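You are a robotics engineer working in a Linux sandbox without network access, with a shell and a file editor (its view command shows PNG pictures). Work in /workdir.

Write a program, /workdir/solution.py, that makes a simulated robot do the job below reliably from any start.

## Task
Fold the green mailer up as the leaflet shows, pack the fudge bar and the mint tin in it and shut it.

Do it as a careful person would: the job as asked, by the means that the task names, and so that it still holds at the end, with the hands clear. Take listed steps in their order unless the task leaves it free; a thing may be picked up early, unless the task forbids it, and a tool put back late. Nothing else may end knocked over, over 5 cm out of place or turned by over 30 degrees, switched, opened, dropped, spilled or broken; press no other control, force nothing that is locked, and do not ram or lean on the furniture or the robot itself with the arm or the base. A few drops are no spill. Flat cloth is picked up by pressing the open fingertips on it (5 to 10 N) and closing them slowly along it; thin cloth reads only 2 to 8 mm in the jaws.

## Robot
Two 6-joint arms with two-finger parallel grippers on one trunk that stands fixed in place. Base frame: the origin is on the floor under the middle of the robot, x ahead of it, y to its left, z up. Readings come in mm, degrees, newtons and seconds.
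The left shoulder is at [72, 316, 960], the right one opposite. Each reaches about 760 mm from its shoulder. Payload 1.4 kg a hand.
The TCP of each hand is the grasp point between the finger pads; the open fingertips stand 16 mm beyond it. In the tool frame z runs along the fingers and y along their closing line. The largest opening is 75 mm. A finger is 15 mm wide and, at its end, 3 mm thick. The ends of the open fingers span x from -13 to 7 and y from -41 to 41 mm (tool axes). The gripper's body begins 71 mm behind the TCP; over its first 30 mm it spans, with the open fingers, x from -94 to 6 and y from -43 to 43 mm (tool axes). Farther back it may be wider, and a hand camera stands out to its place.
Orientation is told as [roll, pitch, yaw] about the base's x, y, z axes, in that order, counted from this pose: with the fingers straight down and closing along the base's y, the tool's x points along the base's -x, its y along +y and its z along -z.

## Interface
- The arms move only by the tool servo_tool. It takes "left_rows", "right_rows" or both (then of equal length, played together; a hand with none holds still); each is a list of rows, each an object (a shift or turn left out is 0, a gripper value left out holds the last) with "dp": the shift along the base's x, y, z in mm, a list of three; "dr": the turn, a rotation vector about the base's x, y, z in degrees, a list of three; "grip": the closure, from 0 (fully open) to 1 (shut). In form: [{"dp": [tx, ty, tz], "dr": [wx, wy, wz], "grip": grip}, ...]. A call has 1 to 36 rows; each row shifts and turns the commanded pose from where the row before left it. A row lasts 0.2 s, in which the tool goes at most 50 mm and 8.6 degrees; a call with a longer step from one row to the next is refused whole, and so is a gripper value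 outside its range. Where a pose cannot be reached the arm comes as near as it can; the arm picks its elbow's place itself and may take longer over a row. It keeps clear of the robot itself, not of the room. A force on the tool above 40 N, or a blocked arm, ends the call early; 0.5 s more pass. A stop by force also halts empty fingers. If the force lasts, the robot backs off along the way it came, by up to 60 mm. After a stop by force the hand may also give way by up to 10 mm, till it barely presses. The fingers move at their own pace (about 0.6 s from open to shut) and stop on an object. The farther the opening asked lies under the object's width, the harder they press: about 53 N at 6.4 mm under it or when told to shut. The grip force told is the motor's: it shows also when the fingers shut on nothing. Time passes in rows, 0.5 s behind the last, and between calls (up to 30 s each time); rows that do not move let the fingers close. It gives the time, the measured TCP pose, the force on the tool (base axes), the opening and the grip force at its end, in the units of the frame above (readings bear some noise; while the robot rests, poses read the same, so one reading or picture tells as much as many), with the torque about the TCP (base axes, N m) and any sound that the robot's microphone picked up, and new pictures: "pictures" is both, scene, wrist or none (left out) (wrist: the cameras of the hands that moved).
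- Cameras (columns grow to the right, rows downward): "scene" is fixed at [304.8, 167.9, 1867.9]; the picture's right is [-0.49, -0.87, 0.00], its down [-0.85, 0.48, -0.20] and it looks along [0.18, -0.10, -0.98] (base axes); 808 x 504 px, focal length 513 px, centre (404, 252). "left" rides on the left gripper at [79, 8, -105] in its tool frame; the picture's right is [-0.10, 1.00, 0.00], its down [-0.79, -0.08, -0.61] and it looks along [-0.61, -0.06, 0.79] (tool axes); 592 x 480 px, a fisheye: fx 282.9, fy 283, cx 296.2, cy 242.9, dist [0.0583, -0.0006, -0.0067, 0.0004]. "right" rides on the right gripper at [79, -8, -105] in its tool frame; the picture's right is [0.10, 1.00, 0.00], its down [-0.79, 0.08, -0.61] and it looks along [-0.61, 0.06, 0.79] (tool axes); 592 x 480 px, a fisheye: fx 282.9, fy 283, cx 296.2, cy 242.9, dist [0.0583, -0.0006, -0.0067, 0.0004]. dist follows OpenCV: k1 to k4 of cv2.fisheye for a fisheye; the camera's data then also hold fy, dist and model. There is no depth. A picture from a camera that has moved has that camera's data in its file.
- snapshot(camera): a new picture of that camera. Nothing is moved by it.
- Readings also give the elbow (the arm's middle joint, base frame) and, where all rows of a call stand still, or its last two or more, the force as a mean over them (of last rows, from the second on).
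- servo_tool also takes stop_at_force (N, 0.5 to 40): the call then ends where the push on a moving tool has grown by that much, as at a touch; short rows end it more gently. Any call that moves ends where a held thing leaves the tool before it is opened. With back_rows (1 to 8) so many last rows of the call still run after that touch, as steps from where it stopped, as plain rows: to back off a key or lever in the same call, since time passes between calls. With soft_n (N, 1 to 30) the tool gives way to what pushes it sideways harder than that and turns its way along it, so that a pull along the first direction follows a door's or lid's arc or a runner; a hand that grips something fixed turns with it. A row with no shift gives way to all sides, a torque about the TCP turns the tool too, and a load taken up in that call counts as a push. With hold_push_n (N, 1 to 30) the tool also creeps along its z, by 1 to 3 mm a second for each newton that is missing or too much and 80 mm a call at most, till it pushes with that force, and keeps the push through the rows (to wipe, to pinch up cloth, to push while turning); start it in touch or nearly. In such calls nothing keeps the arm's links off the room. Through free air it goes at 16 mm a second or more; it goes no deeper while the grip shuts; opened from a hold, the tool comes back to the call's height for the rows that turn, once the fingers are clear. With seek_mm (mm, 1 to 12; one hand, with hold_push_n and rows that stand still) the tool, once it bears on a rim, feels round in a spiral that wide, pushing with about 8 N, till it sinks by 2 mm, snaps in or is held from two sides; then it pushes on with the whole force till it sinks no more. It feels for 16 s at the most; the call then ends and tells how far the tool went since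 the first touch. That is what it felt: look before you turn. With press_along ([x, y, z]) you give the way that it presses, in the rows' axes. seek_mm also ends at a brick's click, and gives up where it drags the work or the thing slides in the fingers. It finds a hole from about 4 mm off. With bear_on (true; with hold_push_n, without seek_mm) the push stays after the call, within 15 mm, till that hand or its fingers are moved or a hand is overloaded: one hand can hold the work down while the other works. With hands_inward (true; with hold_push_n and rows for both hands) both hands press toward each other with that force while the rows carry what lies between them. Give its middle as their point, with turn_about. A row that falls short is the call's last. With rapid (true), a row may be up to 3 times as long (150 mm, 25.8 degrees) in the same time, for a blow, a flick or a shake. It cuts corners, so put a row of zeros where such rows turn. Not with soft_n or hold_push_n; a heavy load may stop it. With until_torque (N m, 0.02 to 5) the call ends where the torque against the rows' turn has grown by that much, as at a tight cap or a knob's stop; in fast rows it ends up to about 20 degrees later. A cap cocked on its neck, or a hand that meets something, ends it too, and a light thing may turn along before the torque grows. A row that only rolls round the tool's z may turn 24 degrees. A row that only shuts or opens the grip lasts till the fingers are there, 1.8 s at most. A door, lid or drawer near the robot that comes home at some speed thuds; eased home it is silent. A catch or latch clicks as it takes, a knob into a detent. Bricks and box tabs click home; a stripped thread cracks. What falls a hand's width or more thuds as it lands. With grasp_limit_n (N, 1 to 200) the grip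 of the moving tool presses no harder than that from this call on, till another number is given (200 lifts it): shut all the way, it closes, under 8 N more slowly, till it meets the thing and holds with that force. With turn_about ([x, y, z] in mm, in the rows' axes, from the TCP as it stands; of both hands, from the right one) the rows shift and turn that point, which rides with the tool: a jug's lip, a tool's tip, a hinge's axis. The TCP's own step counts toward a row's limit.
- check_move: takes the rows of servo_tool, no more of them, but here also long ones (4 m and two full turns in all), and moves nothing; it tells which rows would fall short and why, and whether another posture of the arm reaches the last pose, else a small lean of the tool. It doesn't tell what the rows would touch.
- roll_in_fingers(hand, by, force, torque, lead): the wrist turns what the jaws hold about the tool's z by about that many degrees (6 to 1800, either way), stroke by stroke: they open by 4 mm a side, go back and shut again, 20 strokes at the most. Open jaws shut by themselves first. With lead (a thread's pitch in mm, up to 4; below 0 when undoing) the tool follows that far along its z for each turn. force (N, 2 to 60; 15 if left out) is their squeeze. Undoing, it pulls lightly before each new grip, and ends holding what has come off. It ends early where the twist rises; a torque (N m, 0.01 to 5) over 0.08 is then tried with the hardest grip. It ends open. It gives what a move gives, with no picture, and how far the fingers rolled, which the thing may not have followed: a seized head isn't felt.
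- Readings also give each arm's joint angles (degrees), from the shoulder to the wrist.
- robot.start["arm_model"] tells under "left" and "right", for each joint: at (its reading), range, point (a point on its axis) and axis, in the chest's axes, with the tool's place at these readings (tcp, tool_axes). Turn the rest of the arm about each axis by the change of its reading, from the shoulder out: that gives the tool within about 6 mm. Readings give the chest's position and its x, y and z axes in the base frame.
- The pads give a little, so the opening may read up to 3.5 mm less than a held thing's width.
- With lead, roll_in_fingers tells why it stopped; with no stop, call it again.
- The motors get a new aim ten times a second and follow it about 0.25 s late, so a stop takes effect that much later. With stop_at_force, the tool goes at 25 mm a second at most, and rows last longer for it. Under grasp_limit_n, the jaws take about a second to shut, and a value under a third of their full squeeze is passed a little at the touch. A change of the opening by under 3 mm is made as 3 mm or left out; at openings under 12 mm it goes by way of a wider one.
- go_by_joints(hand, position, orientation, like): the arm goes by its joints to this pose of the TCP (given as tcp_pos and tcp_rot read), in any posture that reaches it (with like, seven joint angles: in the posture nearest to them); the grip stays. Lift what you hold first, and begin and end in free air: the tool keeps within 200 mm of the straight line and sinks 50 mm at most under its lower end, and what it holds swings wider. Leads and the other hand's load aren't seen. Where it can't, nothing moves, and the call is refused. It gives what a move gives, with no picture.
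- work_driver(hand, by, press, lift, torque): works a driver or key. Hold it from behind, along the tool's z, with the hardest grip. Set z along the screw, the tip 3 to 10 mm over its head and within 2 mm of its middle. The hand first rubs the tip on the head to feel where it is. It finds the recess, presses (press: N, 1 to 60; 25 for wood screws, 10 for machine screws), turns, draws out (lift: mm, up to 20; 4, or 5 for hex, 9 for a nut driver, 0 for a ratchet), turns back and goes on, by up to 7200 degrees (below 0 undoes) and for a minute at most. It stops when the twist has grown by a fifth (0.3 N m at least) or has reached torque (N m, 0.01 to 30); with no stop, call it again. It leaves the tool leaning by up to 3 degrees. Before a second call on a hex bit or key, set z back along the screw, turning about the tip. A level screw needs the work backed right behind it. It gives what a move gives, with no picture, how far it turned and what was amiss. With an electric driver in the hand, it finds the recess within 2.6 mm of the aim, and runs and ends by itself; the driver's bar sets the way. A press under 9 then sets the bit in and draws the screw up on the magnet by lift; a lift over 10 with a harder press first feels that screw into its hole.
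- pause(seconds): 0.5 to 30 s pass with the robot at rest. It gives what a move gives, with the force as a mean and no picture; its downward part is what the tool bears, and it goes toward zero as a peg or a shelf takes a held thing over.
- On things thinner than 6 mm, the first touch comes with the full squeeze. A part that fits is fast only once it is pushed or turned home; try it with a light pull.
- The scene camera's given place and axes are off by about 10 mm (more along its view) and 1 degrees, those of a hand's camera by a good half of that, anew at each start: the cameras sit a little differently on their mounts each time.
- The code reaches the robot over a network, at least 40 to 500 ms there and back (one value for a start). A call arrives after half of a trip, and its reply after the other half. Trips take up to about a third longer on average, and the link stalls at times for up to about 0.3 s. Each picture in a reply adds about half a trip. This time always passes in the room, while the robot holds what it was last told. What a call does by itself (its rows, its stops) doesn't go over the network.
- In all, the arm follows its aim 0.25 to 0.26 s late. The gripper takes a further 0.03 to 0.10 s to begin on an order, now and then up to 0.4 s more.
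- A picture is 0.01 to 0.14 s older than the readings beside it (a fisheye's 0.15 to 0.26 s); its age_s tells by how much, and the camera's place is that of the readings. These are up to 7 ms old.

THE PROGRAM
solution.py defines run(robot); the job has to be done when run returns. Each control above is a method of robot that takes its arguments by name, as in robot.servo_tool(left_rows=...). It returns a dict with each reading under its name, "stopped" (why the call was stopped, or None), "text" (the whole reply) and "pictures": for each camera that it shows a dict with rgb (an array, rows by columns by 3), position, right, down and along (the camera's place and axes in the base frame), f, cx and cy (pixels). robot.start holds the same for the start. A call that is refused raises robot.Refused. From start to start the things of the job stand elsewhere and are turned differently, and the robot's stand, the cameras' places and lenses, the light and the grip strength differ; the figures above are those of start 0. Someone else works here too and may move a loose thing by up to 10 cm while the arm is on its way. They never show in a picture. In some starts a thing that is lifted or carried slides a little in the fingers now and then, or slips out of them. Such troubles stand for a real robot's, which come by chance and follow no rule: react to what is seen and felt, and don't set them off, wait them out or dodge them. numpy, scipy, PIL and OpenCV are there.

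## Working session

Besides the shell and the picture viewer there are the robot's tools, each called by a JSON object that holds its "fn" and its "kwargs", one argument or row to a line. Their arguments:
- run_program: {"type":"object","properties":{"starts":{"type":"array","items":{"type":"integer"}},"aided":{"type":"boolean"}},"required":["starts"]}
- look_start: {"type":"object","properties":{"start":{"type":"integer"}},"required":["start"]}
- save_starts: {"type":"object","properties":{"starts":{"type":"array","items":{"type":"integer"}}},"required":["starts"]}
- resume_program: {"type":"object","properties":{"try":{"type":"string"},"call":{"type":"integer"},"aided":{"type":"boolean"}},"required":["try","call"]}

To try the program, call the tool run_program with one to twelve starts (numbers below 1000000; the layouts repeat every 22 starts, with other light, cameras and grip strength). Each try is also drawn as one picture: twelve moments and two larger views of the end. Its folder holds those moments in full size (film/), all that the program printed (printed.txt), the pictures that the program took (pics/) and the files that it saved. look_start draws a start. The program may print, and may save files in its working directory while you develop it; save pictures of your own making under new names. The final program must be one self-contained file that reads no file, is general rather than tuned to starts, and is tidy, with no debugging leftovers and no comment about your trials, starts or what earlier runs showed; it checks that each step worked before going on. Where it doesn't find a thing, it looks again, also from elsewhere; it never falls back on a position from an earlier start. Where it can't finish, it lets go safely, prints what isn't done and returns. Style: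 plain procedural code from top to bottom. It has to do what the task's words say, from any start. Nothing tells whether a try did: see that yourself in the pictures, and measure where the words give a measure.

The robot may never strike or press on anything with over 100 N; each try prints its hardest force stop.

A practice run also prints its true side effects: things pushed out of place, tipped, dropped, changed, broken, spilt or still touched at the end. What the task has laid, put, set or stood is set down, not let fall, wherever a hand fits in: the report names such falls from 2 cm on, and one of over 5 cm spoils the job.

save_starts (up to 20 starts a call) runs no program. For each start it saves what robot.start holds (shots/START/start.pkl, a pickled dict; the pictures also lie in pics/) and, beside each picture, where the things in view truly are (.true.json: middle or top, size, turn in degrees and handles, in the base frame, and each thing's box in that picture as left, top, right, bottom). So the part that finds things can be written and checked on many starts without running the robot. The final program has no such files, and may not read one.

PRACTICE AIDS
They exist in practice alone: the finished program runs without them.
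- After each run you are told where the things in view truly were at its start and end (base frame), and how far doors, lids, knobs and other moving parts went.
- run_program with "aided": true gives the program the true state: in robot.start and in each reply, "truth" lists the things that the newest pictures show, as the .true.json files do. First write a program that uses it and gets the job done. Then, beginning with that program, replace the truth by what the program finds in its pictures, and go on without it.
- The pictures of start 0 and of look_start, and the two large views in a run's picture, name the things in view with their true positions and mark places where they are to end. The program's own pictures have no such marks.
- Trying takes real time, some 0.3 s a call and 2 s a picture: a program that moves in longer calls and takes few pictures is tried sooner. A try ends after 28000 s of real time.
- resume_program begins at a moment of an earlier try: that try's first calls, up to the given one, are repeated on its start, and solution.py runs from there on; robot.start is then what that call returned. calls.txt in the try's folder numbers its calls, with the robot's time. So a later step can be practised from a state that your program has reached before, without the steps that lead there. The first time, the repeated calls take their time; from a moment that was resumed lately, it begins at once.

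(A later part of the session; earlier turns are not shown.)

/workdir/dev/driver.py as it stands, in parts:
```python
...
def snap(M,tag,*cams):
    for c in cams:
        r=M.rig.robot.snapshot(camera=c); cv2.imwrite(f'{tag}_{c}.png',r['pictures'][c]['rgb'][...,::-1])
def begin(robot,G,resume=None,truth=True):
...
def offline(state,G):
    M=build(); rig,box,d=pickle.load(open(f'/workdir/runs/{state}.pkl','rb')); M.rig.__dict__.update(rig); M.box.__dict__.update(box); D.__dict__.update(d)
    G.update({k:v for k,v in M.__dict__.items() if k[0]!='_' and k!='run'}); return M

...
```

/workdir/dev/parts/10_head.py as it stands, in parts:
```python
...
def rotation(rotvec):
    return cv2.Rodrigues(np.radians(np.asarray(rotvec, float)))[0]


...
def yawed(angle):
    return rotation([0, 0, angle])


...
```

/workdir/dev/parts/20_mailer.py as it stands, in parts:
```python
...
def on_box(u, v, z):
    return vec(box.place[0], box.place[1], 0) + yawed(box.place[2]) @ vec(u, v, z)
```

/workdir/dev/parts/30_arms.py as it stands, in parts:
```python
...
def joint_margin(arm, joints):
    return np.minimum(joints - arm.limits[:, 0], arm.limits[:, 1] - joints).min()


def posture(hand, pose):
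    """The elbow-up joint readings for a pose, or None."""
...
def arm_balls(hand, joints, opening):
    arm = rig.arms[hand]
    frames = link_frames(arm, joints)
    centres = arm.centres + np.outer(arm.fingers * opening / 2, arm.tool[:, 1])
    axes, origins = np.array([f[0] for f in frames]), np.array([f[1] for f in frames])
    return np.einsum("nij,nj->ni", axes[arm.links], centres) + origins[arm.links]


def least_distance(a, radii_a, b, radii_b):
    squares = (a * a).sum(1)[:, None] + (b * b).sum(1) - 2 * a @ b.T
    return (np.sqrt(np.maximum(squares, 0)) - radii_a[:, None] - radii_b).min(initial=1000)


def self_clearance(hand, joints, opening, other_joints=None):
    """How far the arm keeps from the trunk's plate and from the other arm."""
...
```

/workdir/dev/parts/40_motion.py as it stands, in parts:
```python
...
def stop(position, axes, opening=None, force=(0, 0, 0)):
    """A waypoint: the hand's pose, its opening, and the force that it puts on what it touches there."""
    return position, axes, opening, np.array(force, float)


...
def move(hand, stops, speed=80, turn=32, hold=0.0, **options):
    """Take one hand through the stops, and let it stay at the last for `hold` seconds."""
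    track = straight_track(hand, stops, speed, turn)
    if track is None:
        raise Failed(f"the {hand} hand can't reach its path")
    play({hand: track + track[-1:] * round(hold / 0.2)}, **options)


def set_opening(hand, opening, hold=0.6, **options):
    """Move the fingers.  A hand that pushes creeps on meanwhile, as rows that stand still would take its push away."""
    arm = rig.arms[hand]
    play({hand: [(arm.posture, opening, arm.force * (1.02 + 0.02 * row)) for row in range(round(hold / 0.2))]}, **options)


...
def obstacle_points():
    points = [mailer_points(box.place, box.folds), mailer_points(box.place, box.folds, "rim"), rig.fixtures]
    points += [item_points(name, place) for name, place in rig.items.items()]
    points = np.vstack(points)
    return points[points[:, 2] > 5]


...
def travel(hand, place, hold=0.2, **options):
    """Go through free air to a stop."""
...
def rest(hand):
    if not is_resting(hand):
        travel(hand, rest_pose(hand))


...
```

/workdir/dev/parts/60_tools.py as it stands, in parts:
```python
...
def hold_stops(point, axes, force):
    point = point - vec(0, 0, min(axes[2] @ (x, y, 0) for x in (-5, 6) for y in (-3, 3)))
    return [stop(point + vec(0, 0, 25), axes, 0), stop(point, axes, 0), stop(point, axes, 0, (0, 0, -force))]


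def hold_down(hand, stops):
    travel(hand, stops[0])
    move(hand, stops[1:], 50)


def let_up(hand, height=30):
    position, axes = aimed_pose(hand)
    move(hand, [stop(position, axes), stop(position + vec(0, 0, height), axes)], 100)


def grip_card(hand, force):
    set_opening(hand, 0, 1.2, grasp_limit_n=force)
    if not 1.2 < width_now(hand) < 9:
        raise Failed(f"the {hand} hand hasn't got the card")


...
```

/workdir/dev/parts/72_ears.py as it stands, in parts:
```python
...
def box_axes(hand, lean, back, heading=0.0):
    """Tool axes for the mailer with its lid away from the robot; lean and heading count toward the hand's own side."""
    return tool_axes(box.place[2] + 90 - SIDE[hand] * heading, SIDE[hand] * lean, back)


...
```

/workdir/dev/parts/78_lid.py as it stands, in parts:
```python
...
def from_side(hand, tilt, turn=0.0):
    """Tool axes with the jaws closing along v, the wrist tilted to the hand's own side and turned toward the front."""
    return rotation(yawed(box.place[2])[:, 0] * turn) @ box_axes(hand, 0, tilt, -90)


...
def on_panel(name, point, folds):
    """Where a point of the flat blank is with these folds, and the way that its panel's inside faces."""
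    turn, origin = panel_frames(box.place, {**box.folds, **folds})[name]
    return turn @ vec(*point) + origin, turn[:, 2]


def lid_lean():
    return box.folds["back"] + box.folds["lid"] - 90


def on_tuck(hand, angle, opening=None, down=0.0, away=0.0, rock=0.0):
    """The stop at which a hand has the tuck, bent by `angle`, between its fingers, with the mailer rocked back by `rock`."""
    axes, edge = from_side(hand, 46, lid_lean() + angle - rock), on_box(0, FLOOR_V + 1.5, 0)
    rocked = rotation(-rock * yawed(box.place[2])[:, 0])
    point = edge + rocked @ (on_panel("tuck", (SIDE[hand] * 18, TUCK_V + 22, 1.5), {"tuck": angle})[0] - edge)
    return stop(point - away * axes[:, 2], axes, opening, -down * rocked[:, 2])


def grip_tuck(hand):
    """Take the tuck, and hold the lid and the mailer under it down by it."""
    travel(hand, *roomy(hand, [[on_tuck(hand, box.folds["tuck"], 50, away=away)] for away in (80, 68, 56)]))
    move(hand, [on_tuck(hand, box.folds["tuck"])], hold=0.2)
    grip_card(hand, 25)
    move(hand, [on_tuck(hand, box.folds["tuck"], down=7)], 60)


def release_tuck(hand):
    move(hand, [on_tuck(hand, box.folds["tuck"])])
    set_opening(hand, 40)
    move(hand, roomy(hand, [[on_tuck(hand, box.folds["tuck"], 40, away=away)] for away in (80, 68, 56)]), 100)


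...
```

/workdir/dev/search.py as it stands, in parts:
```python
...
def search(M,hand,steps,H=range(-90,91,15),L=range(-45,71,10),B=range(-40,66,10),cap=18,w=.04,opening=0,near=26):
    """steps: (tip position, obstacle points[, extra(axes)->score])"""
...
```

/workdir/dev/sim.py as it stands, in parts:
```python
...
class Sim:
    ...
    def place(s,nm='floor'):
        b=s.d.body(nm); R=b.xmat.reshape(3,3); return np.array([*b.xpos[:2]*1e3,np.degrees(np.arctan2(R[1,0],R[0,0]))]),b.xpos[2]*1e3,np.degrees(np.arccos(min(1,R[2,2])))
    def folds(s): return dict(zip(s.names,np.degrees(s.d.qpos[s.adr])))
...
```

```bash
cd /workdir && for d in runs/06[4568]_start*; do python3 - $d <<'EOF'
import sys,re
d=sys.argv[1]; L=open(d+'/log.txt').read().split('\n'); st={}; out=[]; on=False
for l in L:
    if 'LOCATE' not in l and not l.startswith('END'):
        for k,v in re.findall(r' (L|T)=(-?\d+)',l): st[k]=v
        m=re.search(r'box(\S+)',l)
        if m: st['box']=m[1]
    if l.startswith('-- 17'): on=True
    if on and ('crease_tuck' in l):
        m=re.search(r'e(\S+) F(\S+)',l.split('@')[1]); o='[%s L%s T%s e%s F%s]'%((st['box']+'/').split('/')[1],st['L'],st['T'],m[1],m[2])
        if not out or o[:14]!=out[-1][:14]: out.append(o)
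    if on and 'LOCATE' in l: out.append(' '.join(re.findall(r'[LT]=\S+',l)))
    if on and 'shut_lid' in l: out.append('%s/%s'%(st['L'],st['T']))
if out: print(d[5:],*out[:11])
EOF
done; cat dev/parts/55_calib.py
```

```text
066_start13 [z26,t27 L-0 T108 e-0,-5,-2 F1,0,3] [z1,t0 L-2 T68 e0,1,-0 F-2,3,2] L=-1/-1 T=65/62 -2/63 -0/63 6/67 6/75 9/88 12/102 19/114 19/114
066_start24 [z26,t27 L5 T104 e-0,-8,1 F1,-1,5] [ L0 T66 e-0,0,0 F-0,1,2] L=2/1 T=63/60 0/60 0/60 6/66 6/75 10/88 12/99 15/115 15/115
066_start3 [z26,t28 L1 T108 e2,-8,-3 F1,-1,5] [z2,t1 L-2 T68 e2,-0,-2 F-2,1,2] L=-1/-1 T=66/62 -2/62 1/62 6/67 6/76 9/90 9/100 16/115 16/115
066_start40 [z25,t26 L2 T106 e-0,-8,-0 F0,0,4] [ L-1 T67 e0,1,-0 F-2,4,1] L=1/-1 T=63/61 -1/61 1/61 6/66 6/75 10/89 10/98 12/115 12/115
066_start8 [z24,t25 L1 T105 e0,-6,2 F1,-1,4] [ L1 T65 e0,1,-0 F-0,3,1] L=3/1 T=63/61 1/61 1/61 7/65 7/76 10/90 13/104 13/115 13/115
068_start22 [z25,t26 L1 T107 e1,-7,-4 F1,-1,5] [z1,t0 L1 T67 e2,0,-2 F-2,3,0] L=2/-0 T=63/62 1/62 1/62 6/64 8/71 10/85 13/102 21/112 21/115
068_start23 [z25,t26 L2 T107 e0,-6,-1 F2,0,4] [ L-2 T68 e1,2,-2 F-1,2,2] L=0/-1 T=65/62 -2/62 1/62 7/68 7/76 9/90 11/102 14/114 14/114
068_start27 [z26,t27 L-0 T108 e-1,-7,0 F1,-1,4] [z1,t1 L-0 T69 e-1,1,0 F-1,1,3] L=-2/-1 T=65/62 -0/62 2/62 7/69 7/79 9/93 9/100 14/114 14/114
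068_start28 [z24,t25 L4 T104 e-0,-6,1 F0,-1,5] [ L2 T65 e0,2,-2 F-1,2,2] L=4/2 T=60/60 2/60 2/60 7/63 9/71 11/88 14/102 21/115 21/115
068_start29 [z30,t31 L8 T106 e-1,-6,0 F1,-1,5] [z29,t31 L8 T106 e-1,-6,0 F-0,-1,6] [z2,t1 L-2 T70 e-0,2,-2 F-1,1,2] L=-2/-1 T=66/62 -2/62 1/62 7/67 7/75 10/91 10/102 14/115
068_start31 [z25,t25 L2 T105 e-0,-10,-1 F-1,1,4] [ L2 T64 e0,-4,-2 F-2,3,0] L=4/2 T=60/60 2/60 2/60 6/64 8/71 10/87 10/99 18/115 18/115
068_start34 [z26,t27 L1 T107 e-0,-6,-4 F1,-1,4] [z1,t0 L-2 T67 e1,1,-2 F-2,1,2] L=1/-1 T=62/62 -2/62 -2/62 6/64 6/72 10/87 12/99 17/112 19/115
068_start38 [z39,t44 L33 T94 e-2,-8,4 F-0,-1,5] [z9,t9 L17 T59 e-3,-1,6 F-1,1,0] L=10/12 T=55/53 13/53 13/53 16/53 20/53 26/53 32/53 40/53 37/53
# ---------------------------------------------------------------- learning where the hands truly are

def fit_camera(view, faces):
    """Move a view's camera till the mailer's outline fits."""
    for reach in (24, 16, 10, 6, 4, 3):
        match = find_edges(view, faces, "mailer", reach)
        position, axes = view.camera

        def misfit(change):
            view.camera = position + change[:3], rotation(change[3:]) @ axes
            return np.r_[edge_errors(view, faces, match), change * reach * vec(1, 1, 1, 5, 5, 5) / 100]

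        errors = misfit(least_squares(misfit, np.zeros(6), loss="cauchy", f_scale=reach / 4, max_nfev=15).x)
    return match if (np.abs(errors[:-6]) < 2).sum() > max(60, 0.6 * match[3]) else None


def find_fingertips(views):
    """The pixels of the open fingers' ends: the tops of what is dark in all of a hand's views."""
    backdrop = np.mean([view.brightness for view in views], axis=0)
    tips = []
    for left in (185, 320):
        window = cv2.resize(backdrop[165:265, left:left + 100], None, fx=4, fy=4, interpolation=cv2.INTER_CUBIC)
        dark = window < 0.5 * (np.percentile(window, 3) + np.percentile(window[:120], 20))
        _, labels, stats, _ = cv2.connectedComponentsWithStats(dark.astype(np.uint8))
        rows, columns = np.nonzero(labels == 1 + stats[1:, cv2.CC_STAT_AREA].argmax())
        top = rows < rows.min() + 8
        tips.append((vec(columns[top].mean(), rows[top].mean()) - 1.5) / 4 + (left, 165))
    if not 130 < np.linalg.norm(tips[0] - tips[1]) < 190:
        raise Failed("the fingertips don't show in the hand's camera")
    return np.array(tips)


def adjust_arms(views):
    """Fit the arms' joint offsets, their shifts, the cameras' mounts and the blank's place to views of the flat blank."""
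    flat = dict.fromkeys(PANELS, 0.0)
    faces = mailer_faces(box.place, flat)
    matches = []
    for view in views:
        seen_at = search_place([view], flat, box.place, (60, 60, 15), 10)
        turn = yawed(box.place[2] - seen_at[2])
        view.camera = vec(*box.place[:2], 0) + turn @ (view.camera[0] - vec(*seen_at[:2], 0)), turn @ view.camera[1]
        matches.append(fit_camera(view, faces))
    views, matches = [v for v, m in zip(views, matches) if m], [m for m in matches if m]
    if min(sum(view.name == hand for view in views) for hand in HANDS) < 4:
        raise Failed("the hands' cameras don't see enough of the mailer")
    tips = {hand: find_fingertips([view for view in views if view.name == hand]) for hand in HANDS}
    lenses = {view.name: view.lens for view in views}
    place = box.place.copy()
    spread = np.r_[np.tile(np.repeat([0.7, 3, 12, 10, 0.7, 1.5], 3), 2), 30, 30, 5]

    def misfit(change):
        errors = [change / spread]
        for hand, own in zip(HANDS, (change[:18], change[18:36])):
            arm = rig.arms[hand]
            arm.offsets, arm.shift, arm.tip_shift = own[:6], own[6:9], own[15:]
            arm.camera = arm.mount[0] + own[9:12], arm.mount[1] @ rotation(own[12:15])
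            in_tool = SimpleNamespace(lens=lenses[hand], camera=arm.camera)
            errors.append(2 * (project(in_tool, FINGER_POINTS) - tips[hand]).ravel())
        box.place = place + change[36:]
        faces = mailer_faces(box.place, flat)
        for view, match in zip(views, matches):
            view.camera = hand_camera(view.name, view.joints[view.name])
            errors.append(0.3 * edge_errors(view, faces, match))
        return np.concatenate(errors)

    change = least_squares(misfit, np.zeros(39), x_scale=spread, max_nfev=8).x
    change = least_squares(misfit, change, x_scale=spread, loss="soft_l1", max_nfev=10).x
    if np.median(np.abs(misfit(change)[47:])) > 0.3 * 1.6:
        raise Failed("the hands' pictures don't agree with each other")
    return views


def lookout_poses(hand, count):
    """Poses, as unlike each other as can be, from which the hand's camera looks at the flat blank."""
    arm, obstacles, target = rig.arms[hand], obstacle_points(), on_box(0, 50, 0)
    options = []
    for heading in range(-75, 76, 25):
        for lean in (-15, 10, 30, 50):
            for back in (-20, 0, 20):
                axes = tool_axes(heading, SIDE[hand] * lean, back)
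                sight = axes @ arm.mount[1] @ unit(vec(0, -0.25, 1))
                for distance in (260, 330, 400):
                    position = target - distance * sight - axes @ arm.mount[0]
                    joints = posture(hand, (position, axes)) if sight[2] < -0.5 and position[2] > 70 else None
                    if joints is not None and min(room_clearance(hand, joints, OPEN, obstacles) - 25,
                                                  self_clearance(hand, joints, OPEN)) > 15:
                        options.append((joints, (position, axes)))
                        break
    chosen = []
    while options and len(chosen) < count:
        taken = [arm.aim] + [joints for joints, _ in chosen]
        novelty = [min(np.linalg.norm((joints - other) * vec(1, 1, 1, 1, 1, 0.5)) for other in taken) for joints, _ in options]
        chosen.append(options.pop(int(np.argmax(novelty))))
    return [pose for _, pose in sorted(chosen, key=lambda option: option[0][5])]


def get_ready(robot):
    rig.robot, rig.reply, rig.clicks = robot, robot.start, 0
    rig.arms = {hand: load_arm(hand) for hand in HANDS}
    for hand, arm in rig.arms.items():
        (position, axes), camera = true_pose(arm, arm.zero), given_camera(robot.start["pictures"][hand])
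        arm.mount = arm.camera = (camera[0] - position) @ axes, axes.T @ camera[1]
    rig.scene_camera = given_camera(robot.start["pictures"]["scene"])
    rig.items = {}
    rig.fixtures = np.mgrid[620:621, -450:451:25, 20:321:25].reshape(3, -1).T.astype(float)
    box.folds = dict.fromkeys(PANELS, 0.0)
    box.place, box.latched = vec(400, 0, 0), set()


def calibrate(count):
    """Find the flat blank, and use it as a target for both hands' cameras.  Gives their views."""
    for hand in HANDS:
        rest(hand)
    first = take_views("scene", *HANDS)
    box.place = search_place(first, box.folds, vec(420, 50, 0), (220, 380, 180), 20)
    views = []
    for hand in HANDS:
        for pose in lookout_poses(hand, count):
            travel(hand, stop(*pose, OPEN), hold=0.4)
            views += take_views(hand)
        rest(hand)
    scene, = take_views("scene")
    near = cv2.dilate(silhouette(scene, mailer_faces(box.place, box.folds)), np.ones((25, 25))) * scene.clear * first[0].clear
    before, after = ((view.colour["mailer"] > 1) & (near > 0) for view in (first[0], scene))
    if (before != after).sum() > 0.04 * after.sum():
        raise Failed("the blank has been moved")
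    views = adjust_arms(views)
    if fit_camera(scene, mailer_faces(box.place, box.folds)):
        rig.scene_camera = scene.camera
    return views

Traceback (most recent call last):
  File "<stdin>", line 2, in <module>
FileNotFoundError: [Errno 2] No such file or directory: 'runs/064_start0/log.txt'
Traceback (most recent call last):
  File "<stdin>", line 2, in <module>
FileNotFoundError: [Errno 2] No such file or directory: 'runs/065_start0/log.txt'
```

```bash
cd /workdir && grep "== s17" runs/068*/log.txt; grep -ho " L=-[0-9]*" runs/06*/log.txt | sort | uniq -c; for d in runs/068*; do sed -n '/^-- 17/,$p' $d/log.txt | grep -E "grip_card|grip_tuck:1585" | cut -c1-110; done; cat > /tmp/k.py <<'EOF'
import sys; sys.path.insert(0,'/workdir/dev')
import driver, numpy as np
M=driver.offline('068_start38/s17',globals())
print(box.place, box.folds)
def on_side(hand,back,rock,v=-32,z=46,above=0):
    edge=on_box(0,FLOOR_V+1.5,0); R=rotation(-rock*yawed(box.place[2])[:,0])
    return stop(edge+R@(on_box(SIDE[hand]*90,v,z+above)-edge),box_axes(hand,0,back-rock))
ob=obstacle_points()
for x in (385,410,440):
  box.place[0]=x; ob=obstacle_points(); high=ob[ob[:,2]>72]
  for back in (35,45,55):
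    out=[]
    for angle,rock in ((0,0),(25,0),(50,0),(72,0),(85,9),(97,18),(108,27)):
        a=posture('left',on_side('left',back,rock)); b=posture('right',on_tuck('right',angle,rock=rock))
        out.append('%.0f/%.0f'%(joint_margin(rig.arms['left'],a),self_clearance('left',a,9,b)) if a is not None and b is not None else 'X')
    a=posture('left',on_side('left',back,0))
    print(x,back,*out,'room %.0f'%least_distance(arm_balls('left',a+rig.arms['left'].offsets,30),rig.arms['left'].radii,high,0))
EOF
python3 /tmp/k.py
cat > solution.py <<'EOF'
import sys; sys.path.insert(0,'/workdir/dev')
import driver
def run(robot):
    driver.begin(robot,globals(),'068_start38/s17',truth=False)
    hand='right'
    grip_tuck(hand)
    for angle,rock,down in ((25,0,6),(50,0,6),(72,0,6),(85,9,5),(97,18,4),(108,27,3)):
        move(hand,[on_tuck(hand,angle-lid_lean(),down=down,rock=rock)],60)
    set_opening(hand,0,3)
    move(hand, [on_tuck(hand, angle - lid_lean(), down=4, rock=rock) for angle, rock in ((92, 17), (78, 8), (64, 0))], 50)
    box.folds["tuck"] = 62
    release_tuck(hand)
EOF
```

```text
runs/068_start22/log.txt:== s17 call 390 t=904
runs/068_start23/log.txt:== s17 call 364 t=771
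runs/068_start27/log.txt:== s17 call 404 t=814
runs/068_start28/log.txt:== s17 call 382 t=730
runs/068_start29/log.txt:== s17 call 375 t=810
runs/068_start31/log.txt:== s17 call 431 t=824
runs/068_start34/log.txt:== s17 call 371 t=757
runs/068_start38/log.txt:== s17 call 410 t=857
     31  L=-0
     30  L=-1
     22  L=-2
      2  L=-3
393 grip_card:1007 r @21,50,197 e3,0,1 F-1,1,2 w2.5/28 box419,1,-91 T=7 fudg420,34,-1,3,0 mint427,-32,0,3,0 
394 grip_tuck:1585 r @21,49,194 e3,-1,-2 F1,2,9 w2.5/28 box419,1,-91/z1,t0 
367 grip_card:1007 r @19,51,196 e1,-1,-0 F0,-1,-0 w2.4/28 L=2 
368 grip_tuck:1585 r @19,53,194 e1,0,-2 F1,-6,5 w2.4/28 box398,-1,-91/z1,t0 T=3 
407 grip_card:1007 r @19,60,199 e1,0,3 F-1,1,1 w2.4/25 fudg406,34,177,3,0 mint403,-33,177,3,0 
408 grip_tuck:1585 r @19,61,197 e1,2,1 F1,-1,7 w2.4/25 box404,1,-93/z1,t0 T=3 
385 grip_card:1007 r @19,47,193 e1,-1,-3 F1,1,1 w2.3/25 box402,-4,-91 L=4 T=7 fudg402,29,-1,3,0 mint404,-38,0,
386 grip_tuck:1585 r @19,47,192 e1,-1,-4 F5,-6,5 w2.3/25 
378 grip_card:1007 r @19,62,196 e1,1,-0 F-1,-0,0 w2.4/25 box407,0,-91 T=4 fudg408,33,-1,3,0 mint411,-34,-180,3
379 grip_tuck:1585 r @20,64,195 e2,3,-2 F1,-4,6 w2.4/25 box407,0,-91/z1,t0 mint412,-34,-180,3,0 
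434 grip_card:1007 r @19,49,198 e1,-3,2 F1,-1,0 w2.3/25 box397,2,-92 T=4 fudg405,36,-2,3,0 mint404,-30,0,3,0 
435 grip_tuck:1585 r @20,50,196 e2,-2,0 F2,-3,6 w2.3/26 
374 grip_card:1007 r @20,54,196 e2,1,-1 F1,-2,1 w2.5/26 box398,-1,-91 T=4 fudg402,31,179,3,0 mint406,-33,0,3,0
375 grip_tuck:1585 r @21,55,194 e3,2,-2 F-1,4,8 w2.5/26 box398,-1,-91/z1,t0 
413 grip_card:1007 r @19,56,196 e1,-1,0 F0,-3,-1 w2.3/25 box403,1,-92/z1,t0 L=2 T=6 fudg406,37,178,3,0 mint405
414 grip_tuck:1585 r @20,57,195 e2,-0,-1 F1,0,8 w2.3/25 
[399.6  -1.4 -91.3] {'floor': 0, 'front': 90, 'back': 90, 'lid': np.float64(-2.2619693889234753), 'tuck': np.float64(11.578861478560501), 'left front ear': 90, 'left back ear': 90, 'left wing': np.float64(98.35067815313556), 'left outer': np.float64(87.13454264129355), 'left top': 90, 'left inner': 90, 'right front ear': 90, 'right back ear': 90, 'right wing': np.float64(101.0), 'right outer': np.float64(85.248718147249), 'right top': 90, 'right inner': 90}
385 35 40/28 40/28 40/11 40/15 51/30 61/36 46/29 room -6
385 45 31/20 31/20 31/20 31/20 41/26 53/34 59/29 room 12
385 55 24/18 24/18 24/18 24/18 33/27 43/32 55/31 room 30
410 35 44/53 44/39 44/13 44/18 56/31 59/35 43/29 room -6
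410 45 35/45 35/45 35/27 35/22 46/27 58/34 57/29 room 12
410 55 28/43 28/43 28/43 28/37 36/36 48/32 60/31 room 30
440 35 50/83 50/40 50/14 50/20 62/33 56/35 40/28 room -6
440 45 40/75 40/60 40/28 40/24 51/29 65/33 55/29 room 12
440 55 32/73 32/73 32/47 32/38 42/37 53/31 67/30 room 30
```

{"fn": "resume_program", "kwargs": {
  "try": "068_start38",
  "call": 410,
  "aided": true
}}

```text
start 38: the program ran to its end; ended at 891 s after 15 calls; force stops 0; side effects: none; picture: runs/069_start38/film.png
truly, at the start (base frame, mm): green mailer middle [505.0, -84.0, 741.0], turned 6.0 degrees; fudge bar middle [380.0, 235.0, 749.0], turned -153.0 degrees; green mailer inside top [505.0, -80.0, 743.0], turned 6.0 degrees; mint tin middle [563.0, -403.0, 749.0], turned -148.0 degrees; green mailer left lid wing middle [382.0, 79.0, 741.0], turned to 0.0 degrees (shut 90.0, open 0.0); green mailer left back ear middle [382.0, -10.0, 741.0], turned to 0.0 degrees (shut 90.0, open 0.0); green mailer left inner wall middle [312.0, -105.0, 741.0], turned to -0.0 degrees (shut 90.0, open 0.0); green mailer left wall top middle [346.0, -101.0, 741.0], turned to -0.0 degrees (shut 90.0, open 0.0); green mailer left outer wall middle [381.0, -97.0, 741.0], turned to -0.0 degrees (shut 90.0, open 0.0); green mailer lid middle [487.0, 90.0, 741.0], turned to -0.0 degrees (shut 90.0, open 0.0); green mailer back wall middle [496.0, 4.0, 741.0], turned to -0.0 degrees (shut 90.0, open 0.0); green mailer tuck flap middle [478.0, 172.0, 741.0], turned to -0.0 degrees (shut 90.0, open 0.0); green mailer left front ear middle [400.0, -182.0, 741.0], turned to -0.0 degrees (shut 90.0, open 0.0); chocolate mousse middle [350.0, -750.0, 769.0], turned -90.0 degrees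; green mailer right lid wing middle [591.0, 101.0, 741.0], turned to 0.0 degrees (shut 90.0, open 0.0); green mailer front wall middle [515.0, -171.0, 741.0], turned to 0.0 degrees (shut 90.0, open 0.0)
truly, at the end (base frame, mm): green mailer middle [411.0, 4.0, 741.0], turned -91.0 degrees; fudge bar middle [422.0, 40.0, 752.0], turned 179.0 degrees; green mailer inside top [415.0, 4.0, 743.0], turned -91.0 degrees; mint tin middle [427.0, -30.0, 752.0], turned 179.0 degrees; green mailer right lid wing middle [440.0, -77.0, 859.0], turned to 91.8 degrees (shut 90.0, open 0.0); green mailer tuck flap middle [439.0, 4.0, 929.0], turned to 56.8 degrees (shut 90.0, open 0.0); green mailer right wall top middle [410.0, -86.0, 805.0], turned to 85.5 degrees (shut 90.0, open 0.0); green mailer lid middle [465.0, 4.0, 859.0], turned to 1.3 degrees (shut 90.0, open 0.0); green mailer right inner wall middle [410.0, -82.0, 774.0], turned to 93.9 degrees (shut 90.0, open 0.0); green mailer right outer wall middle [409.0, -89.0, 773.0], turned to 89.6 degrees (shut 90.0, open 0.0); green mailer right back ear middle [441.0, -86.0, 771.0], turned to 89.5 degrees (shut 90.0, open 0.0); green mailer front wall middle [354.0, 5.0, 773.0], turned to 89.7 degrees (shut 90.0, open 0.0); green mailer left lid wing middle [443.0, 81.0, 859.0], turned to 101.4 degrees (shut 90.0, open 0.0); green mailer back wall middle [467.0, 4.0, 773.0], turned to 90.7 degrees (shut 90.0, open 0.0); green mailer left wall top middle [412.0, 95.0, 805.0], turned to 87.9 degrees (shut 90.0, open 0.0); green mailer left inner wall middle [412.0, 91.0, 774.0], turned to 91.4 degrees (shut 90.0, open 0.0)
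truly, parts that move: green mailer left lid wing turns from 90 (shut) to 0 (open) degrees: 0 at the start, -2 to 172 on the way, 101.4 at the end; green mailer left back ear turns from 90 (shut) to 0 (open) degrees: 0 at the start, -27.8 to 160 on the way, 89.5 at the end; green mailer left inner wall turns from 90 (shut) to 0 (open) degrees: -0 at the start, -0 to 110.9 on the way, 91.4 at the end; green mailer left wall top turns from 90 (shut) to 0 (open) degrees: -0 at the start, -0 to 88.6 on the way, 87.9 at the end; green mailer left outer wall turns from 90 (shut) to 0 (open) degrees: -0 at the start, -0 to 90.4 on the way, 89.6 at the end; green mailer lid turns from 90 (shut) to 0 (open) degrees: -0 at the start, -1.6 to 10.7 on the way, 1.3 at the end; green mailer back wall turns from 90 (shut) to 0 (open) degrees: -0 at the start, -0 to 148.2 on the way, 90.7 at the end; green mailer tuck flap turns from 90 (shut) to 0 (open) degrees: -0 at the start, -0 to 103.3 on the way, 56.8 at the end
```

```bash
cd /workdir; cut -c1-130 runs/069*/log.txt
```

```text
411 grip_tuck:1582 r @78,46,250 e2,-3,-0 F1,-1,-0 w49.7/0 
412 grip_tuck:1583 r @19,58,198 e1,0,2 F0,-2,-0 w49.7/0 
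413 grip_card:1007 r @19,57,196 e1,-0,-0 F0,-1,-0 w2.3/25 box404,0,-92/z1,t0 L=2 T=7 fudg407,36,178,3,0 mint405,-34,178,3,0 
414 grip_tuck:1585 r @19,59,194 e1,1,-2 F2,-3,7 w2.3/25 
415 run:8 r @17,50,196 e-1,-2,2 F1,0,7 w2.5/26 L=4 T=20 
416 run:8 r @17,46,194 e-1,2,6 F1,-0,7 w2.5/26 box404,0,-92/z1,t1 T=48 fudg407,36,178,4,1 mint406,-34,178,4,1 
417 run:8 r @17,40,188 e-1,-0,7 F1,-1,7 w2.5/26 box403,0,-91/z1,t0 T=70 fudg406,36,179,3,0 mint405,-35,179,3,0 
418 run:8 r @18,64,185 e0,-3,8 F3,-4,6 w2.3/26 box405,1,-92/z8,t7 L=2 T=83 fudg409,37,178,10,7 mint408,-33,178,10,7 
419 run:8 r @19,90,178 e1,-3,9 F2,-2,6 w2.3/26 box408,2,-92/z18,t19 L=6 T=93 fudg415,38,178,20,19 mint414,-33,178,19,19 
420 run:8 r @14,116,171 e-4,-2,14 F1,-2,6 w2.5/25 box418,6,-91/z22,t22 L=3 T=103 rw=92 fudg432,42,179,19,22 mint437,-28,180,17,22 
421 run:9 r @14,115,170 e-4,-3,13 F-1,0,4 w2.5/26 fudg432,42,180,19,22 
422 run:10 r @13,44,192 e-5,3,8 F-2,1,1 w2.3/26 box412,5,-90/z1,t0 L=5 T=60 fudg422,41,-180,4,0 mint429,-29,-180,3,0 
423 release_tuck:1589 r @15,46,193 e-3,4,8 F-1,1,-0 w2.3/25 box411,4,-91/z1,t0 T=57 fudg422,40,179,3,0 mint427,-30,179,3,0 
424 release_tuck:1590 r @15,45,191 e-3,3,6 F-0,0,-0 w40.5/0 box411,4,-91 L=1 
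425 release_tuck:1591 r @75,-4,213 e-1,2,-0 F-3,2,-2 w40.5/0 
```

```bash
cd /workdir && grep -h crease_tuck runs/06[68]*/log.txt | grep -o " [rl]w=[0-9]*" | tr '\n' ' '; ls runs/069_start38/film; python3 -c "
import cv2,glob
fs=sorted(glob.glob('runs/069_start38/film/*'))
print(cv2.imread(fs[0]).shape)"; grep -hE "^(left|right) " runs/06[68]*/log.txt
```

```text
 rw=98  rw=99 00_0s.png
01_41s.png
02_66s.png
03_103s.png
04_151s.png
05_194s.png
06_286s.png
07_359s.png
08_499s.png
09_686s.png
10_766s.png
11_891s.png
(400, 640, 3)
left [-0.3 -0.3  1.3  0.5 -1.5  0.1] [ 3.2 -0.8  1.7] [ 0.3 -0.9 -0.2] [ 8.9 -2.  -7.8]
right [-0.1  0.7 -0.7  3.1  2.9 -2.1] [-2.1  2.2 -0.8] [0.4 0.5 0.1] [-1.2 -3.9  4.3]
left [-0.3 -0.8  1.8  1.3 -0.8  3. ] [0.8 5.6 1.3] [ 0.1  0.3 -0.3] [-1.3 -2.3  7. ]
right [-0.3  0.3  0.4  3.2 -1.2  1.4] [ 0.3 -3.7  0.9] [-0.2  0.6  0.8] [-5.4  1.7  9.4]
left [-0.6 -0.2  0.9  2.7 -1.3 -0.7] [6.5 1.7 0.8] [0.3 0.1 0.2] [-6.   0.8  6.3]
right [-0.4  1.5 -0.8  2.  -0.5 -0.7] [-3.9 -1.8  3.6] [ 0.7 -0.3 -0. ] [-1.7  4.3  4.5]
left [ 0.  -0.4  1.6 -2.5  0.3 -2.8] [ 1.1 -0.6  4.4] [ 0.5 -0.8 -0.4] [-9.3  1.3  5.9]
right [ 0.2  0.3  0.  -0.3  0.8 -4.8] [-0.   2.4 -1. ] [-0.3  1.4 -1.3] [-6.  -2.4  6.7]
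left [-0.9 -0.3  0.4  0.8 -0.5  1.1] [ 2.3 -2.1 -1.2] [-0.4 -0.1 -0.9] [0.1 4.  0.6]
right [-0.5  0.3  0.4 -1.7 -0.5 -0.9] [-4.9  0.2  2.6] [ 0.1 -0.   0.2] [ 4.9  1.4 -3. ]
left [-0.4 -0.1 -0.2 -2.1 -0.3 -1.3] [-4.7 -1.9 -1.4] [ 0.1 -0.7 -0.4] [-3.3  3.2  5.4]
right [-0.9 -0.3  0.6 -1.5 -0.9 -0.6] [ 2.8 -0.5  1.2] [ 0.3  0.8 -0.3] [ 5.3  5.2 -2.6]
left [-0.3 -0.4  1.4  1.3 -0.7  2.9] [-0.4  4.1  3.1] [0.1 0.9 0.8] [-1.2 -2.2  6.7]
right [-0.4 -0.2  0.8  3.4 -1.2  1.3] [ 1.6 -2.2 -2.2] [ 0.2  0.1 -0.4] [-5.5  1.4  9.3]
left [-0.1 -0.5  1.8 -2.2  2.4  1.9] [-4.6 -2.3  3.9] [-0.2 -1.4 -0.3] [10.5  1.  -5.8]
right [-0.3 -0.3  0.5  1.  -1.5 -4.2] [ 4.5  0.6 -2.8] [ 0.3  0.7 -0.6] [-1.4  4.  -1.7]
left [ 0.1  0.5  0.1  3.5  0.4 -0.8] [2.5 2.  2.5] [ 0.3 -0.2  2.9] [ 1.5 -4.9 -5.8]
right [ 0.2  0.4 -0.2  2.6 -0.3 -3. ] [ 0.9 -3.9 -0.1] [ 0.1  0.2 -0.6] [1.6 2.7 3.2]
left [ 0.   0.2 -0.1  1.7  3.3 -2.4] [ 3.5 -4.   3.2] [0.6 0.2 2.7] [8.6 3.7 3.8]
right [ 0.2  0.4  0.6 -1.1  1.1 -1.3] [-1.5  4.5  5.7] [ 0.3 -0.2 -0. ] [-4.5  7.5  1.8]
left [-0.6  1.9 -1.5  2.3 -1.6 -2.7] [2.9 4.9 8.5] [0.2 0.4 2.7] [ 8.1 -1.9 -7.1]
right [-0.5  0.3  0.  -0.3 -2.   1.7] [-1.1 -4.4  1.9] [ 0.3  0.2 -0.5] [-5.9  1.7 10. ]
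left [-0.3  0.8  0.4  0.4  0.5  0.9] [ 1.2 -2.5  4.3] [ 1.1  0.6 -0.8] [-6.6  1.8 -1.9]
right [-0.2 -0.1  0.6  0.8  0.6 -2.4] [-1.4  0.9 -0.9] [ 0.3  1.2 -1. ] [0.6 0.7 2.5]
left [-0.6 -0.1  0.3 -0.8 -1.5 -0.2] [1.  0.4 1.5] [-0.2 -0.2  0.4] [-3.5 -0.3 -0. ]
right [-0.5  0.1  0.5 -1.1 -0.5 -2.9] [-0.6  0.4  1.1] [ 0.1  0.3 -2.4] [-0.5  0.2 -4.5]
left [-0.2  1.  -1.6  4.2  0.5 -0.5] [-0.3 -2.1 -1.1] [-2.8 -0.5  1.9] [-4.4 -0.7  4.2]
right [-0.2  2.4 -1.7  3.6  1.2 -3.3] [ 4.2  1.4 11.9] [ 1.2 -2.3  4.5] [-7.7  4.3 10. ]
```

```bash
cd /workdir && for d in runs/06[68]_start*; do python3 - $d <<'EOF'
import sys,re
d=sys.argv[1]; L=open(d+'/log.txt').read().split('\n'); out={'l':[],'r':[]}
for l in L:
    if re.match(r'\d+ (slide_blank|rock_floor_up|start_front|fold_back_wall|fold_front_wall)',l):
        for h,p,e,F in re.findall(r'([lr]) @(\S+) e(\S+) F(\S+)',l):
            p=eval(p); F=eval(F)
            if F[2]>3.5 and p[2]<14: out[h].append(p[2])
lid=[re.search(r'@(\S+)',l)[1] for l in L if 'shut_lid' in l and 'L=91' in l]
import numpy as np
print(d[5:],{h:'%.1f'%np.mean(v) for h,v in out.items()},lid)
EOF
done; grep -n "FINGER_POINTS" -B1 -A1 dev/parts/50_vision.py | head; ls dev
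```

```text
066_start13 {'l': '4.3', 'r': '-1.4'} ['2,-42,64']
066_start22 {'l': '3.6', 'r': '1.5'} []
066_start24 {'l': '4.2', 'r': '-1.3'} ['1,-45,65']
066_start3 {'l': '5.7', 'r': '1.4'} ['2,-43,64']
066_start40 {'l': '4.6', 'r': '-0.8'} ['-1,-41,65']
066_start8 {'l': '3.2', 'r': '3.6'} ['-1,-39,67']
068_start22 {'l': '2.4', 'r': '1.2'} ['3,-45,62']
068_start23 {'l': '3.1', 'r': '2.4'} ['-2,-41,65']
068_start27 {'l': '1.9', 'r': '0.8'} ['0,-44,65']
068_start28 {'l': '1.3', 'r': '3.6'} ['-2,-39,65']
068_start29 {'l': '2.8', 'r': '1.4'} ['-2,-41,66']
068_start31 {'l': '1.8', 'r': '0.8'} ['1,-46,65']
068_start34 {'l': '4.6', 'r': '0.8'} ['0,-40,65']
068_start38 {'l': '2.2', 'r': '-2.2'} []
3-ITEMS = {"fudge bar": vec(85, 48, 18), "mint tin": vec(76, 48, 18)}
4:FINGER_POINTS = np.array([[6.0, -39.0, -1.6], [6.0, 39.0, -1.6]])
5-
__pycache__
brief.py
driver.py
dry.py
dryjob.py
ed.py
guard.pkl
guard2.pkl
guardfit.py
kin.py
lib0.py
look.py
mont.py
monte.py
parts
relook.py
search.py
shape.py
sim.py
stub.py
sum.sh
vis.py
```

```bash
cd /workdir && cat > solution.py <<'EOF'
import sys; sys.path.insert(0,'/workdir/dev')
import driver
def run(robot):
    driver.begin(robot,globals(),'068_start38/s17',truth=False)
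    hand='right'; other='left'
    def tk(lid,tuck,opening=None,down=0.0,away=0.0):
        axes=from_side(hand,46,lid+tuck)
        point=on_panel('tuck',(SIDE[hand]*8,TUCK_V+28,1.5),{'lid':lid,'tuck':tuck})[0]
        return stop(point-away*axes[:,2],axes,opening,down*yawed(box.place[2])@vec(0,sin(lid),-cos(lid)))
    hold_down(other,hold_stops(on_box(-72,-30,60),box_axes(other,64,10),12))
    snap(M:=driver.types.SimpleNamespace(rig=rig),'hold','scene','left')
    travel(hand,tk(0,5,50,away=70)); move(hand,[tk(0,5)],hold=0.2); grip_card(hand,25)
    for lid,tuck in ((0,5),(0,25),(0,50),(0,72),(-9,85),(-18,97),(-27,108)):
        move(hand,[tk(lid,tuck,down=5)],60)
    set_opening(hand,0,3)
    snap(M,'peak','scene','right')
    for lid,tuck in ((-17,92),(-8,78),(0,64)):
        move(hand,[tk(lid,tuck,down=3)],60)
    move(hand,[tk(0,64)]); set_opening(hand,40); move(hand,[tk(0,64,away=70)])
    let_up(other,50)
    rest(hand); snap(M,'end','scene'); rest(other)
EOF
```

```text
(no output)
```

{"fn": "resume_program", "kwargs": {
  "try": "068_start38",
  "call": 410,
  "aided": true
}}

```text
start 38: the program crashed; ended at 865 s after 2 calls; force stops 0; side effects: favour left roll is still touched; picture: runs/070_start38/film.png
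truly, at the start (base frame, mm): green mailer middle [505.0, -84.0, 741.0], turned 6.0 degrees; fudge bar middle [380.0, 235.0, 749.0], turned -153.0 degrees; green mailer inside top [505.0, -80.0, 743.0], turned 6.0 degrees; mint tin middle [563.0, -403.0, 749.0], turned -148.0 degrees; green mailer left lid wing middle [382.0, 79.0, 741.0], turned to 0.0 degrees (shut 90.0, open 0.0); green mailer left back ear middle [382.0, -10.0, 741.0], turned to 0.0 degrees (shut 90.0, open 0.0); green mailer left inner wall middle [312.0, -105.0, 741.0], turned to -0.0 degrees (shut 90.0, open 0.0); green mailer left wall top middle [346.0, -101.0, 741.0], turned to -0.0 degrees (shut 90.0, open 0.0); green mailer left outer wall middle [381.0, -97.0, 741.0], turned to -0.0 degrees (shut 90.0, open 0.0); green mailer lid middle [487.0, 90.0, 741.0], turned to -0.0 degrees (shut 90.0, open 0.0); green mailer back wall middle [496.0, 4.0, 741.0], turned to -0.0 degrees (shut 90.0, open 0.0); green mailer tuck flap middle [478.0, 172.0, 741.0], turned to -0.0 degrees (shut 90.0, open 0.0); green mailer left front ear middle [400.0, -182.0, 741.0], turned to -0.0 degrees (shut 90.0, open 0.0); chocolate mousse middle [350.0, -750.0, 769.0], turned -90.0 degrees; green mailer right lid wing middle [591.0, 101.0, 741.0], turned to 0.0 degrees (shut 90.0, open 0.0); green mailer front wall middle [515.0, -171.0, 741.0], turned to 0.0 degrees (shut 90.0, open 0.0)
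truly, at the end (base frame, mm): green mailer middle [398.0, 1.0, 741.0], turned -92.0 degrees; fudge bar middle [403.0, 37.0, 752.0], turned 178.0 degrees; green mailer inside top [402.0, 1.0, 743.0], turned -92.0 degrees; mint tin middle [401.0, -34.0, 752.0], turned 178.0 degrees; green mailer left wall top middle [402.0, 91.0, 805.0], turned to 87.9 degrees (shut 90.0, open 0.0); green mailer left inner wall middle [401.0, 87.0, 774.0], turned to 91.4 degrees (shut 90.0, open 0.0); green mailer left outer wall middle [402.0, 94.0, 773.0], turned to 90.1 degrees (shut 90.0, open 0.0); green mailer left lid wing middle [436.0, 77.0, 860.0], turned to 101.5 degrees (shut 90.0, open 0.0); green mailer front wall middle [342.0, 3.0, 773.0], turned to 89.7 degrees (shut 90.0, open 0.0); green mailer back wall middle [455.0, -1.0, 773.0], turned to 89.4 degrees (shut 90.0, open 0.0); green mailer lid middle [456.0, -1.0, 859.0], turned to -0.2 degrees (shut 90.0, open 0.0); green mailer right inner wall middle [395.0, -85.0, 774.0], turned to 93.9 degrees (shut 90.0, open 0.0); green mailer right wall top middle [395.0, -89.0, 805.0], turned to 85.5 degrees (shut 90.0, open 0.0); green mailer tuck flap middle [457.0, -1.0, 942.0], turned to 1.1 degrees (shut 90.0, open 0.0); green mailer right lid wing middle [431.0, -78.0, 860.0], turned to 100.0 degrees (shut 90.0, open 0.0); green mailer right outer wall middle [395.0, -92.0, 773.0], turned to 89.6 degrees (shut 90.0, open 0.0)
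truly, parts that move: green mailer left lid wing turns from 90 (shut) to 0 (open) degrees: 0 at the start, 0 to 101.5 on the way, 101.5 at the end; green mailer left back ear turns from 90 (shut) to 0 (open) degrees: 0 at the start, 0 to 89.7 on the way, 89.7 at the end; green mailer left inner wall turns from 90 (shut) to 0 (open) degrees: -0 at the start, -0 to 91.4 on the way, 91.4 at the end; green mailer left wall top turns from 90 (shut) to 0 (open) degrees: -0 at the start, -0 to 87.9 on the way, 87.9 at the end; green mailer left outer wall turns from 90 (shut) to 0 (open) degrees: -0 at the start, -0 to 90.1 on the way, 90.1 at the end; green mailer lid turns from 90 (shut) to 0 (open) degrees: -0 at the start, -0.2 to -0 on the way, -0.2 at the end; green mailer back wall turns from 90 (shut) to 0 (open) degrees: -0 at the start, -0 to 89.4 on the way, 89.4 at the end; green mailer tuck flap turns from 90 (shut) to 0 (open) degrees: -0 at the start, -0 to 1.1 on the way, 1.1 at the end
Traceback (most recent call last):
  File "solution.py", line 11, in run
    snap(M:=driver.types.SimpleNamespace(rig=rig),'hold','scene','left')
    ^^^^
NameError: name 'snap' is not defined
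```

```bash
cd /workdir; cut -c1-130 runs/070*/log.txt
```

```text
411 run:10 l @-72,-26,90 e0,4,2 F-1,1,2 w0.0/3 
412 run:10 l @-72,-29,61 e-0,1,-2 F-1,-0,10 w0.0/2 
```

```bash
cd /workdir && sed -i 's/^import driver$/import driver\nfrom driver import snap/' solution.py
```

```text
(no output)
```

{"fn": "resume_program", "kwargs": {
  "try": "068_start38",
  "call": 410,
  "aided": true
}}

```text
start 38: the program crashed; ended at 885 s after 13 calls; force stops 0; side effects: favour flap is still touched; favour left roll is still touched; picture: runs/071_start38/film.png
truly, at the start (base frame, mm): green mailer middle [505.0, -84.0, 741.0], turned 6.0 degrees; fudge bar middle [380.0, 235.0, 749.0], turned -153.0 degrees; green mailer inside top [505.0, -80.0, 743.0], turned 6.0 degrees; mint tin middle [563.0, -403.0, 749.0], turned -148.0 degrees; green mailer left lid wing middle [382.0, 79.0, 741.0], turned to 0.0 degrees (shut 90.0, open 0.0); green mailer left back ear middle [382.0, -10.0, 741.0], turned to 0.0 degrees (shut 90.0, open 0.0); green mailer left inner wall middle [312.0, -105.0, 741.0], turned to -0.0 degrees (shut 90.0, open 0.0); green mailer left wall top middle [346.0, -101.0, 741.0], turned to -0.0 degrees (shut 90.0, open 0.0); green mailer left outer wall middle [381.0, -97.0, 741.0], turned to -0.0 degrees (shut 90.0, open 0.0); green mailer lid middle [487.0, 90.0, 741.0], turned to -0.0 degrees (shut 90.0, open 0.0); green mailer back wall middle [496.0, 4.0, 741.0], turned to -0.0 degrees (shut 90.0, open 0.0); green mailer tuck flap middle [478.0, 172.0, 741.0], turned to -0.0 degrees (shut 90.0, open 0.0); green mailer left front ear middle [400.0, -182.0, 741.0], turned to -0.0 degrees (shut 90.0, open 0.0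); chocolate mousse middle [350.0, -750.0, 769.0], turned -90.0 degrees; green mailer right lid wing middle [591.0, 101.0, 741.0], turned to 0.0 degrees (shut 90.0, open 0.0); green mailer front wall middle [515.0, -171.0, 741.0], turned to 0.0 degrees (shut 90.0, open 0.0)
truly, at the end (base frame, mm): green mailer middle [399.0, 1.0, 741.0], turned -92.0 degrees; fudge bar middle [403.0, 37.0, 752.0], turned 178.0 degrees; green mailer inside top [403.0, 1.0, 743.0], turned -92.0 degrees; mint tin middle [401.0, -34.0, 752.0], turned 178.0 degrees; green mailer tuck flap middle [458.0, -1.0, 915.0], turned to 94.6 degrees (shut 90.0, open 0.0); green mailer left wall top middle [402.0, 91.0, 805.0], turned to 87.9 degrees (shut 90.0, open 0.0); green mailer left front ear middle [370.0, 92.0, 772.0], turned to 89.7 degrees (shut 90.0, open 0.0); green mailer left inner wall middle [401.0, 87.0, 774.0], turned to 91.4 degrees (shut 90.0, open 0.0); green mailer left outer wall middle [402.0, 94.0, 773.0], turned to 90.2 degrees (shut 90.0, open 0.0); green mailer lid middle [472.0, -1.0, 858.0], turned to -10.3 degrees (shut 90.0, open 0.0); green mailer right lid wing middle [448.0, -79.0, 864.0], turned to 100.0 degrees (shut 90.0, open 0.0); green mailer left lid wing middle [453.0, 77.0, 864.0], turned to 101.5 degrees (shut 90.0, open 0.0); green mailer front wall middle [342.0, 3.0, 773.0], turned to 89.7 degrees (shut 90.0, open 0.0); green mailer back wall middle [457.0, -1.0, 773.0], turned to 86.3 degrees (shut 90.0, open 0.0); green mailer right wall top middle [395.0, -89.0, 805.0], turned to 85.5 degrees (shut 90.0, open 0.0); green mailer right back ear middle [429.0, -90.0, 773.0], turned to 89.5 degrees (shut 90.0, open 0.0)
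truly, parts that move: green mailer left lid wing turns from 90 (shut) to 0 (open) degrees: 0 at the start, 0 to 101.5 on the way, 101.5 at the end; green mailer left back ear turns from 90 (shut) to 0 (open) degrees: 0 at the start, 0 to 89.7 on the way, 89.7 at the end; green mailer left inner wall turns from 90 (shut) to 0 (open) degrees: -0 at the start, -0 to 91.4 on the way, 91.4 at the end; green mailer left wall top turns from 90 (shut) to 0 (open) degrees: -0 at the start, -0 to 87.9 on the way, 87.9 at the end; green mailer left outer wall turns from 90 (shut) to 0 (open) degrees: -0 at the start, -0 to 90.2 on the way, 90.2 at the end; green mailer lid turns from 90 (shut) to 0 (open) degrees: -0 at the start, -10.3 to 1.3 on the way, -10.3 at the end; green mailer back wall turns from 90 (shut) to 0 (open) degrees: -0 at the start, -0 to 89.8 on the way, 86.3 at the end; green mailer tuck flap turns from 90 (shut) to 0 (open) degrees: -0 at the start, -0 to 94.6 on the way, 94.6 at the end
Traceback (most recent call last):
  File "solution.py", line 15, in run
    move(hand,[tk(lid,tuck,down=5)],60)
    ~~~~^^^^^^^^^^^^^^^^^^^^^^^^^^^^^^^
  File "main", line 391, in move
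main.Failed: the right hand can't reach its path
```

```bash
cd /workdir; cut -c1-130 runs/071*/log.txt
```

```text
411 run:11 l @-72,-26,90 e0,4,2 F-1,0,1 w0.0/3 
412 run:11 l @-73,-28,61 e-1,2,-2 F-1,1,10 w0.0/2 
415 run:13 r @62,50,250 e4,-0,-0 F0,-0,-0 w49.7/0 fudg402,37,178,3,0 
416 run:13 r @8,54,207 e0,0,5 F1,1,1 w49.7/0 
417 grip_card:1007 r @9,54,206 e1,0,4 F-0,1,1 w2.3/25 L=1 T=4 fudg403,37,178,3,0 
418 run:15 r @9,54,205 e1,-0,2 F1,1,4 w2.3/25 
419 run:15 r @8,48,206 e-0,3,6 F-1,2,8 w2.5/25 box399,1,-92 T=24 
420 run:15 r @6,40,202 e-2,5,10 F1,2,6 w2.3/25 T=53 
421 run:15 r @7,31,192 e-1,1,9 F-0,-1,7 w2.5/26 T=74 
422 run:15 r @9,43,188 e1,-3,8 F4,-2,5 w2.3/25 L=-4 T=84 
423 run:15 r @9,58,183 e1,-5,9 F4,-2,5 w2.3/26 L=-10 B=86 T=95 
```

```bash
cd /workdir && sed -i 's/(-9,85),(-18,97),(-27,108)/(-12,85),(-24,98),(-36,110)/; s/((-17,92),(-8,78),(0,64))/((-24,94),(-12,79),(0,64))/' solution.py
```

```text
(no output)
```

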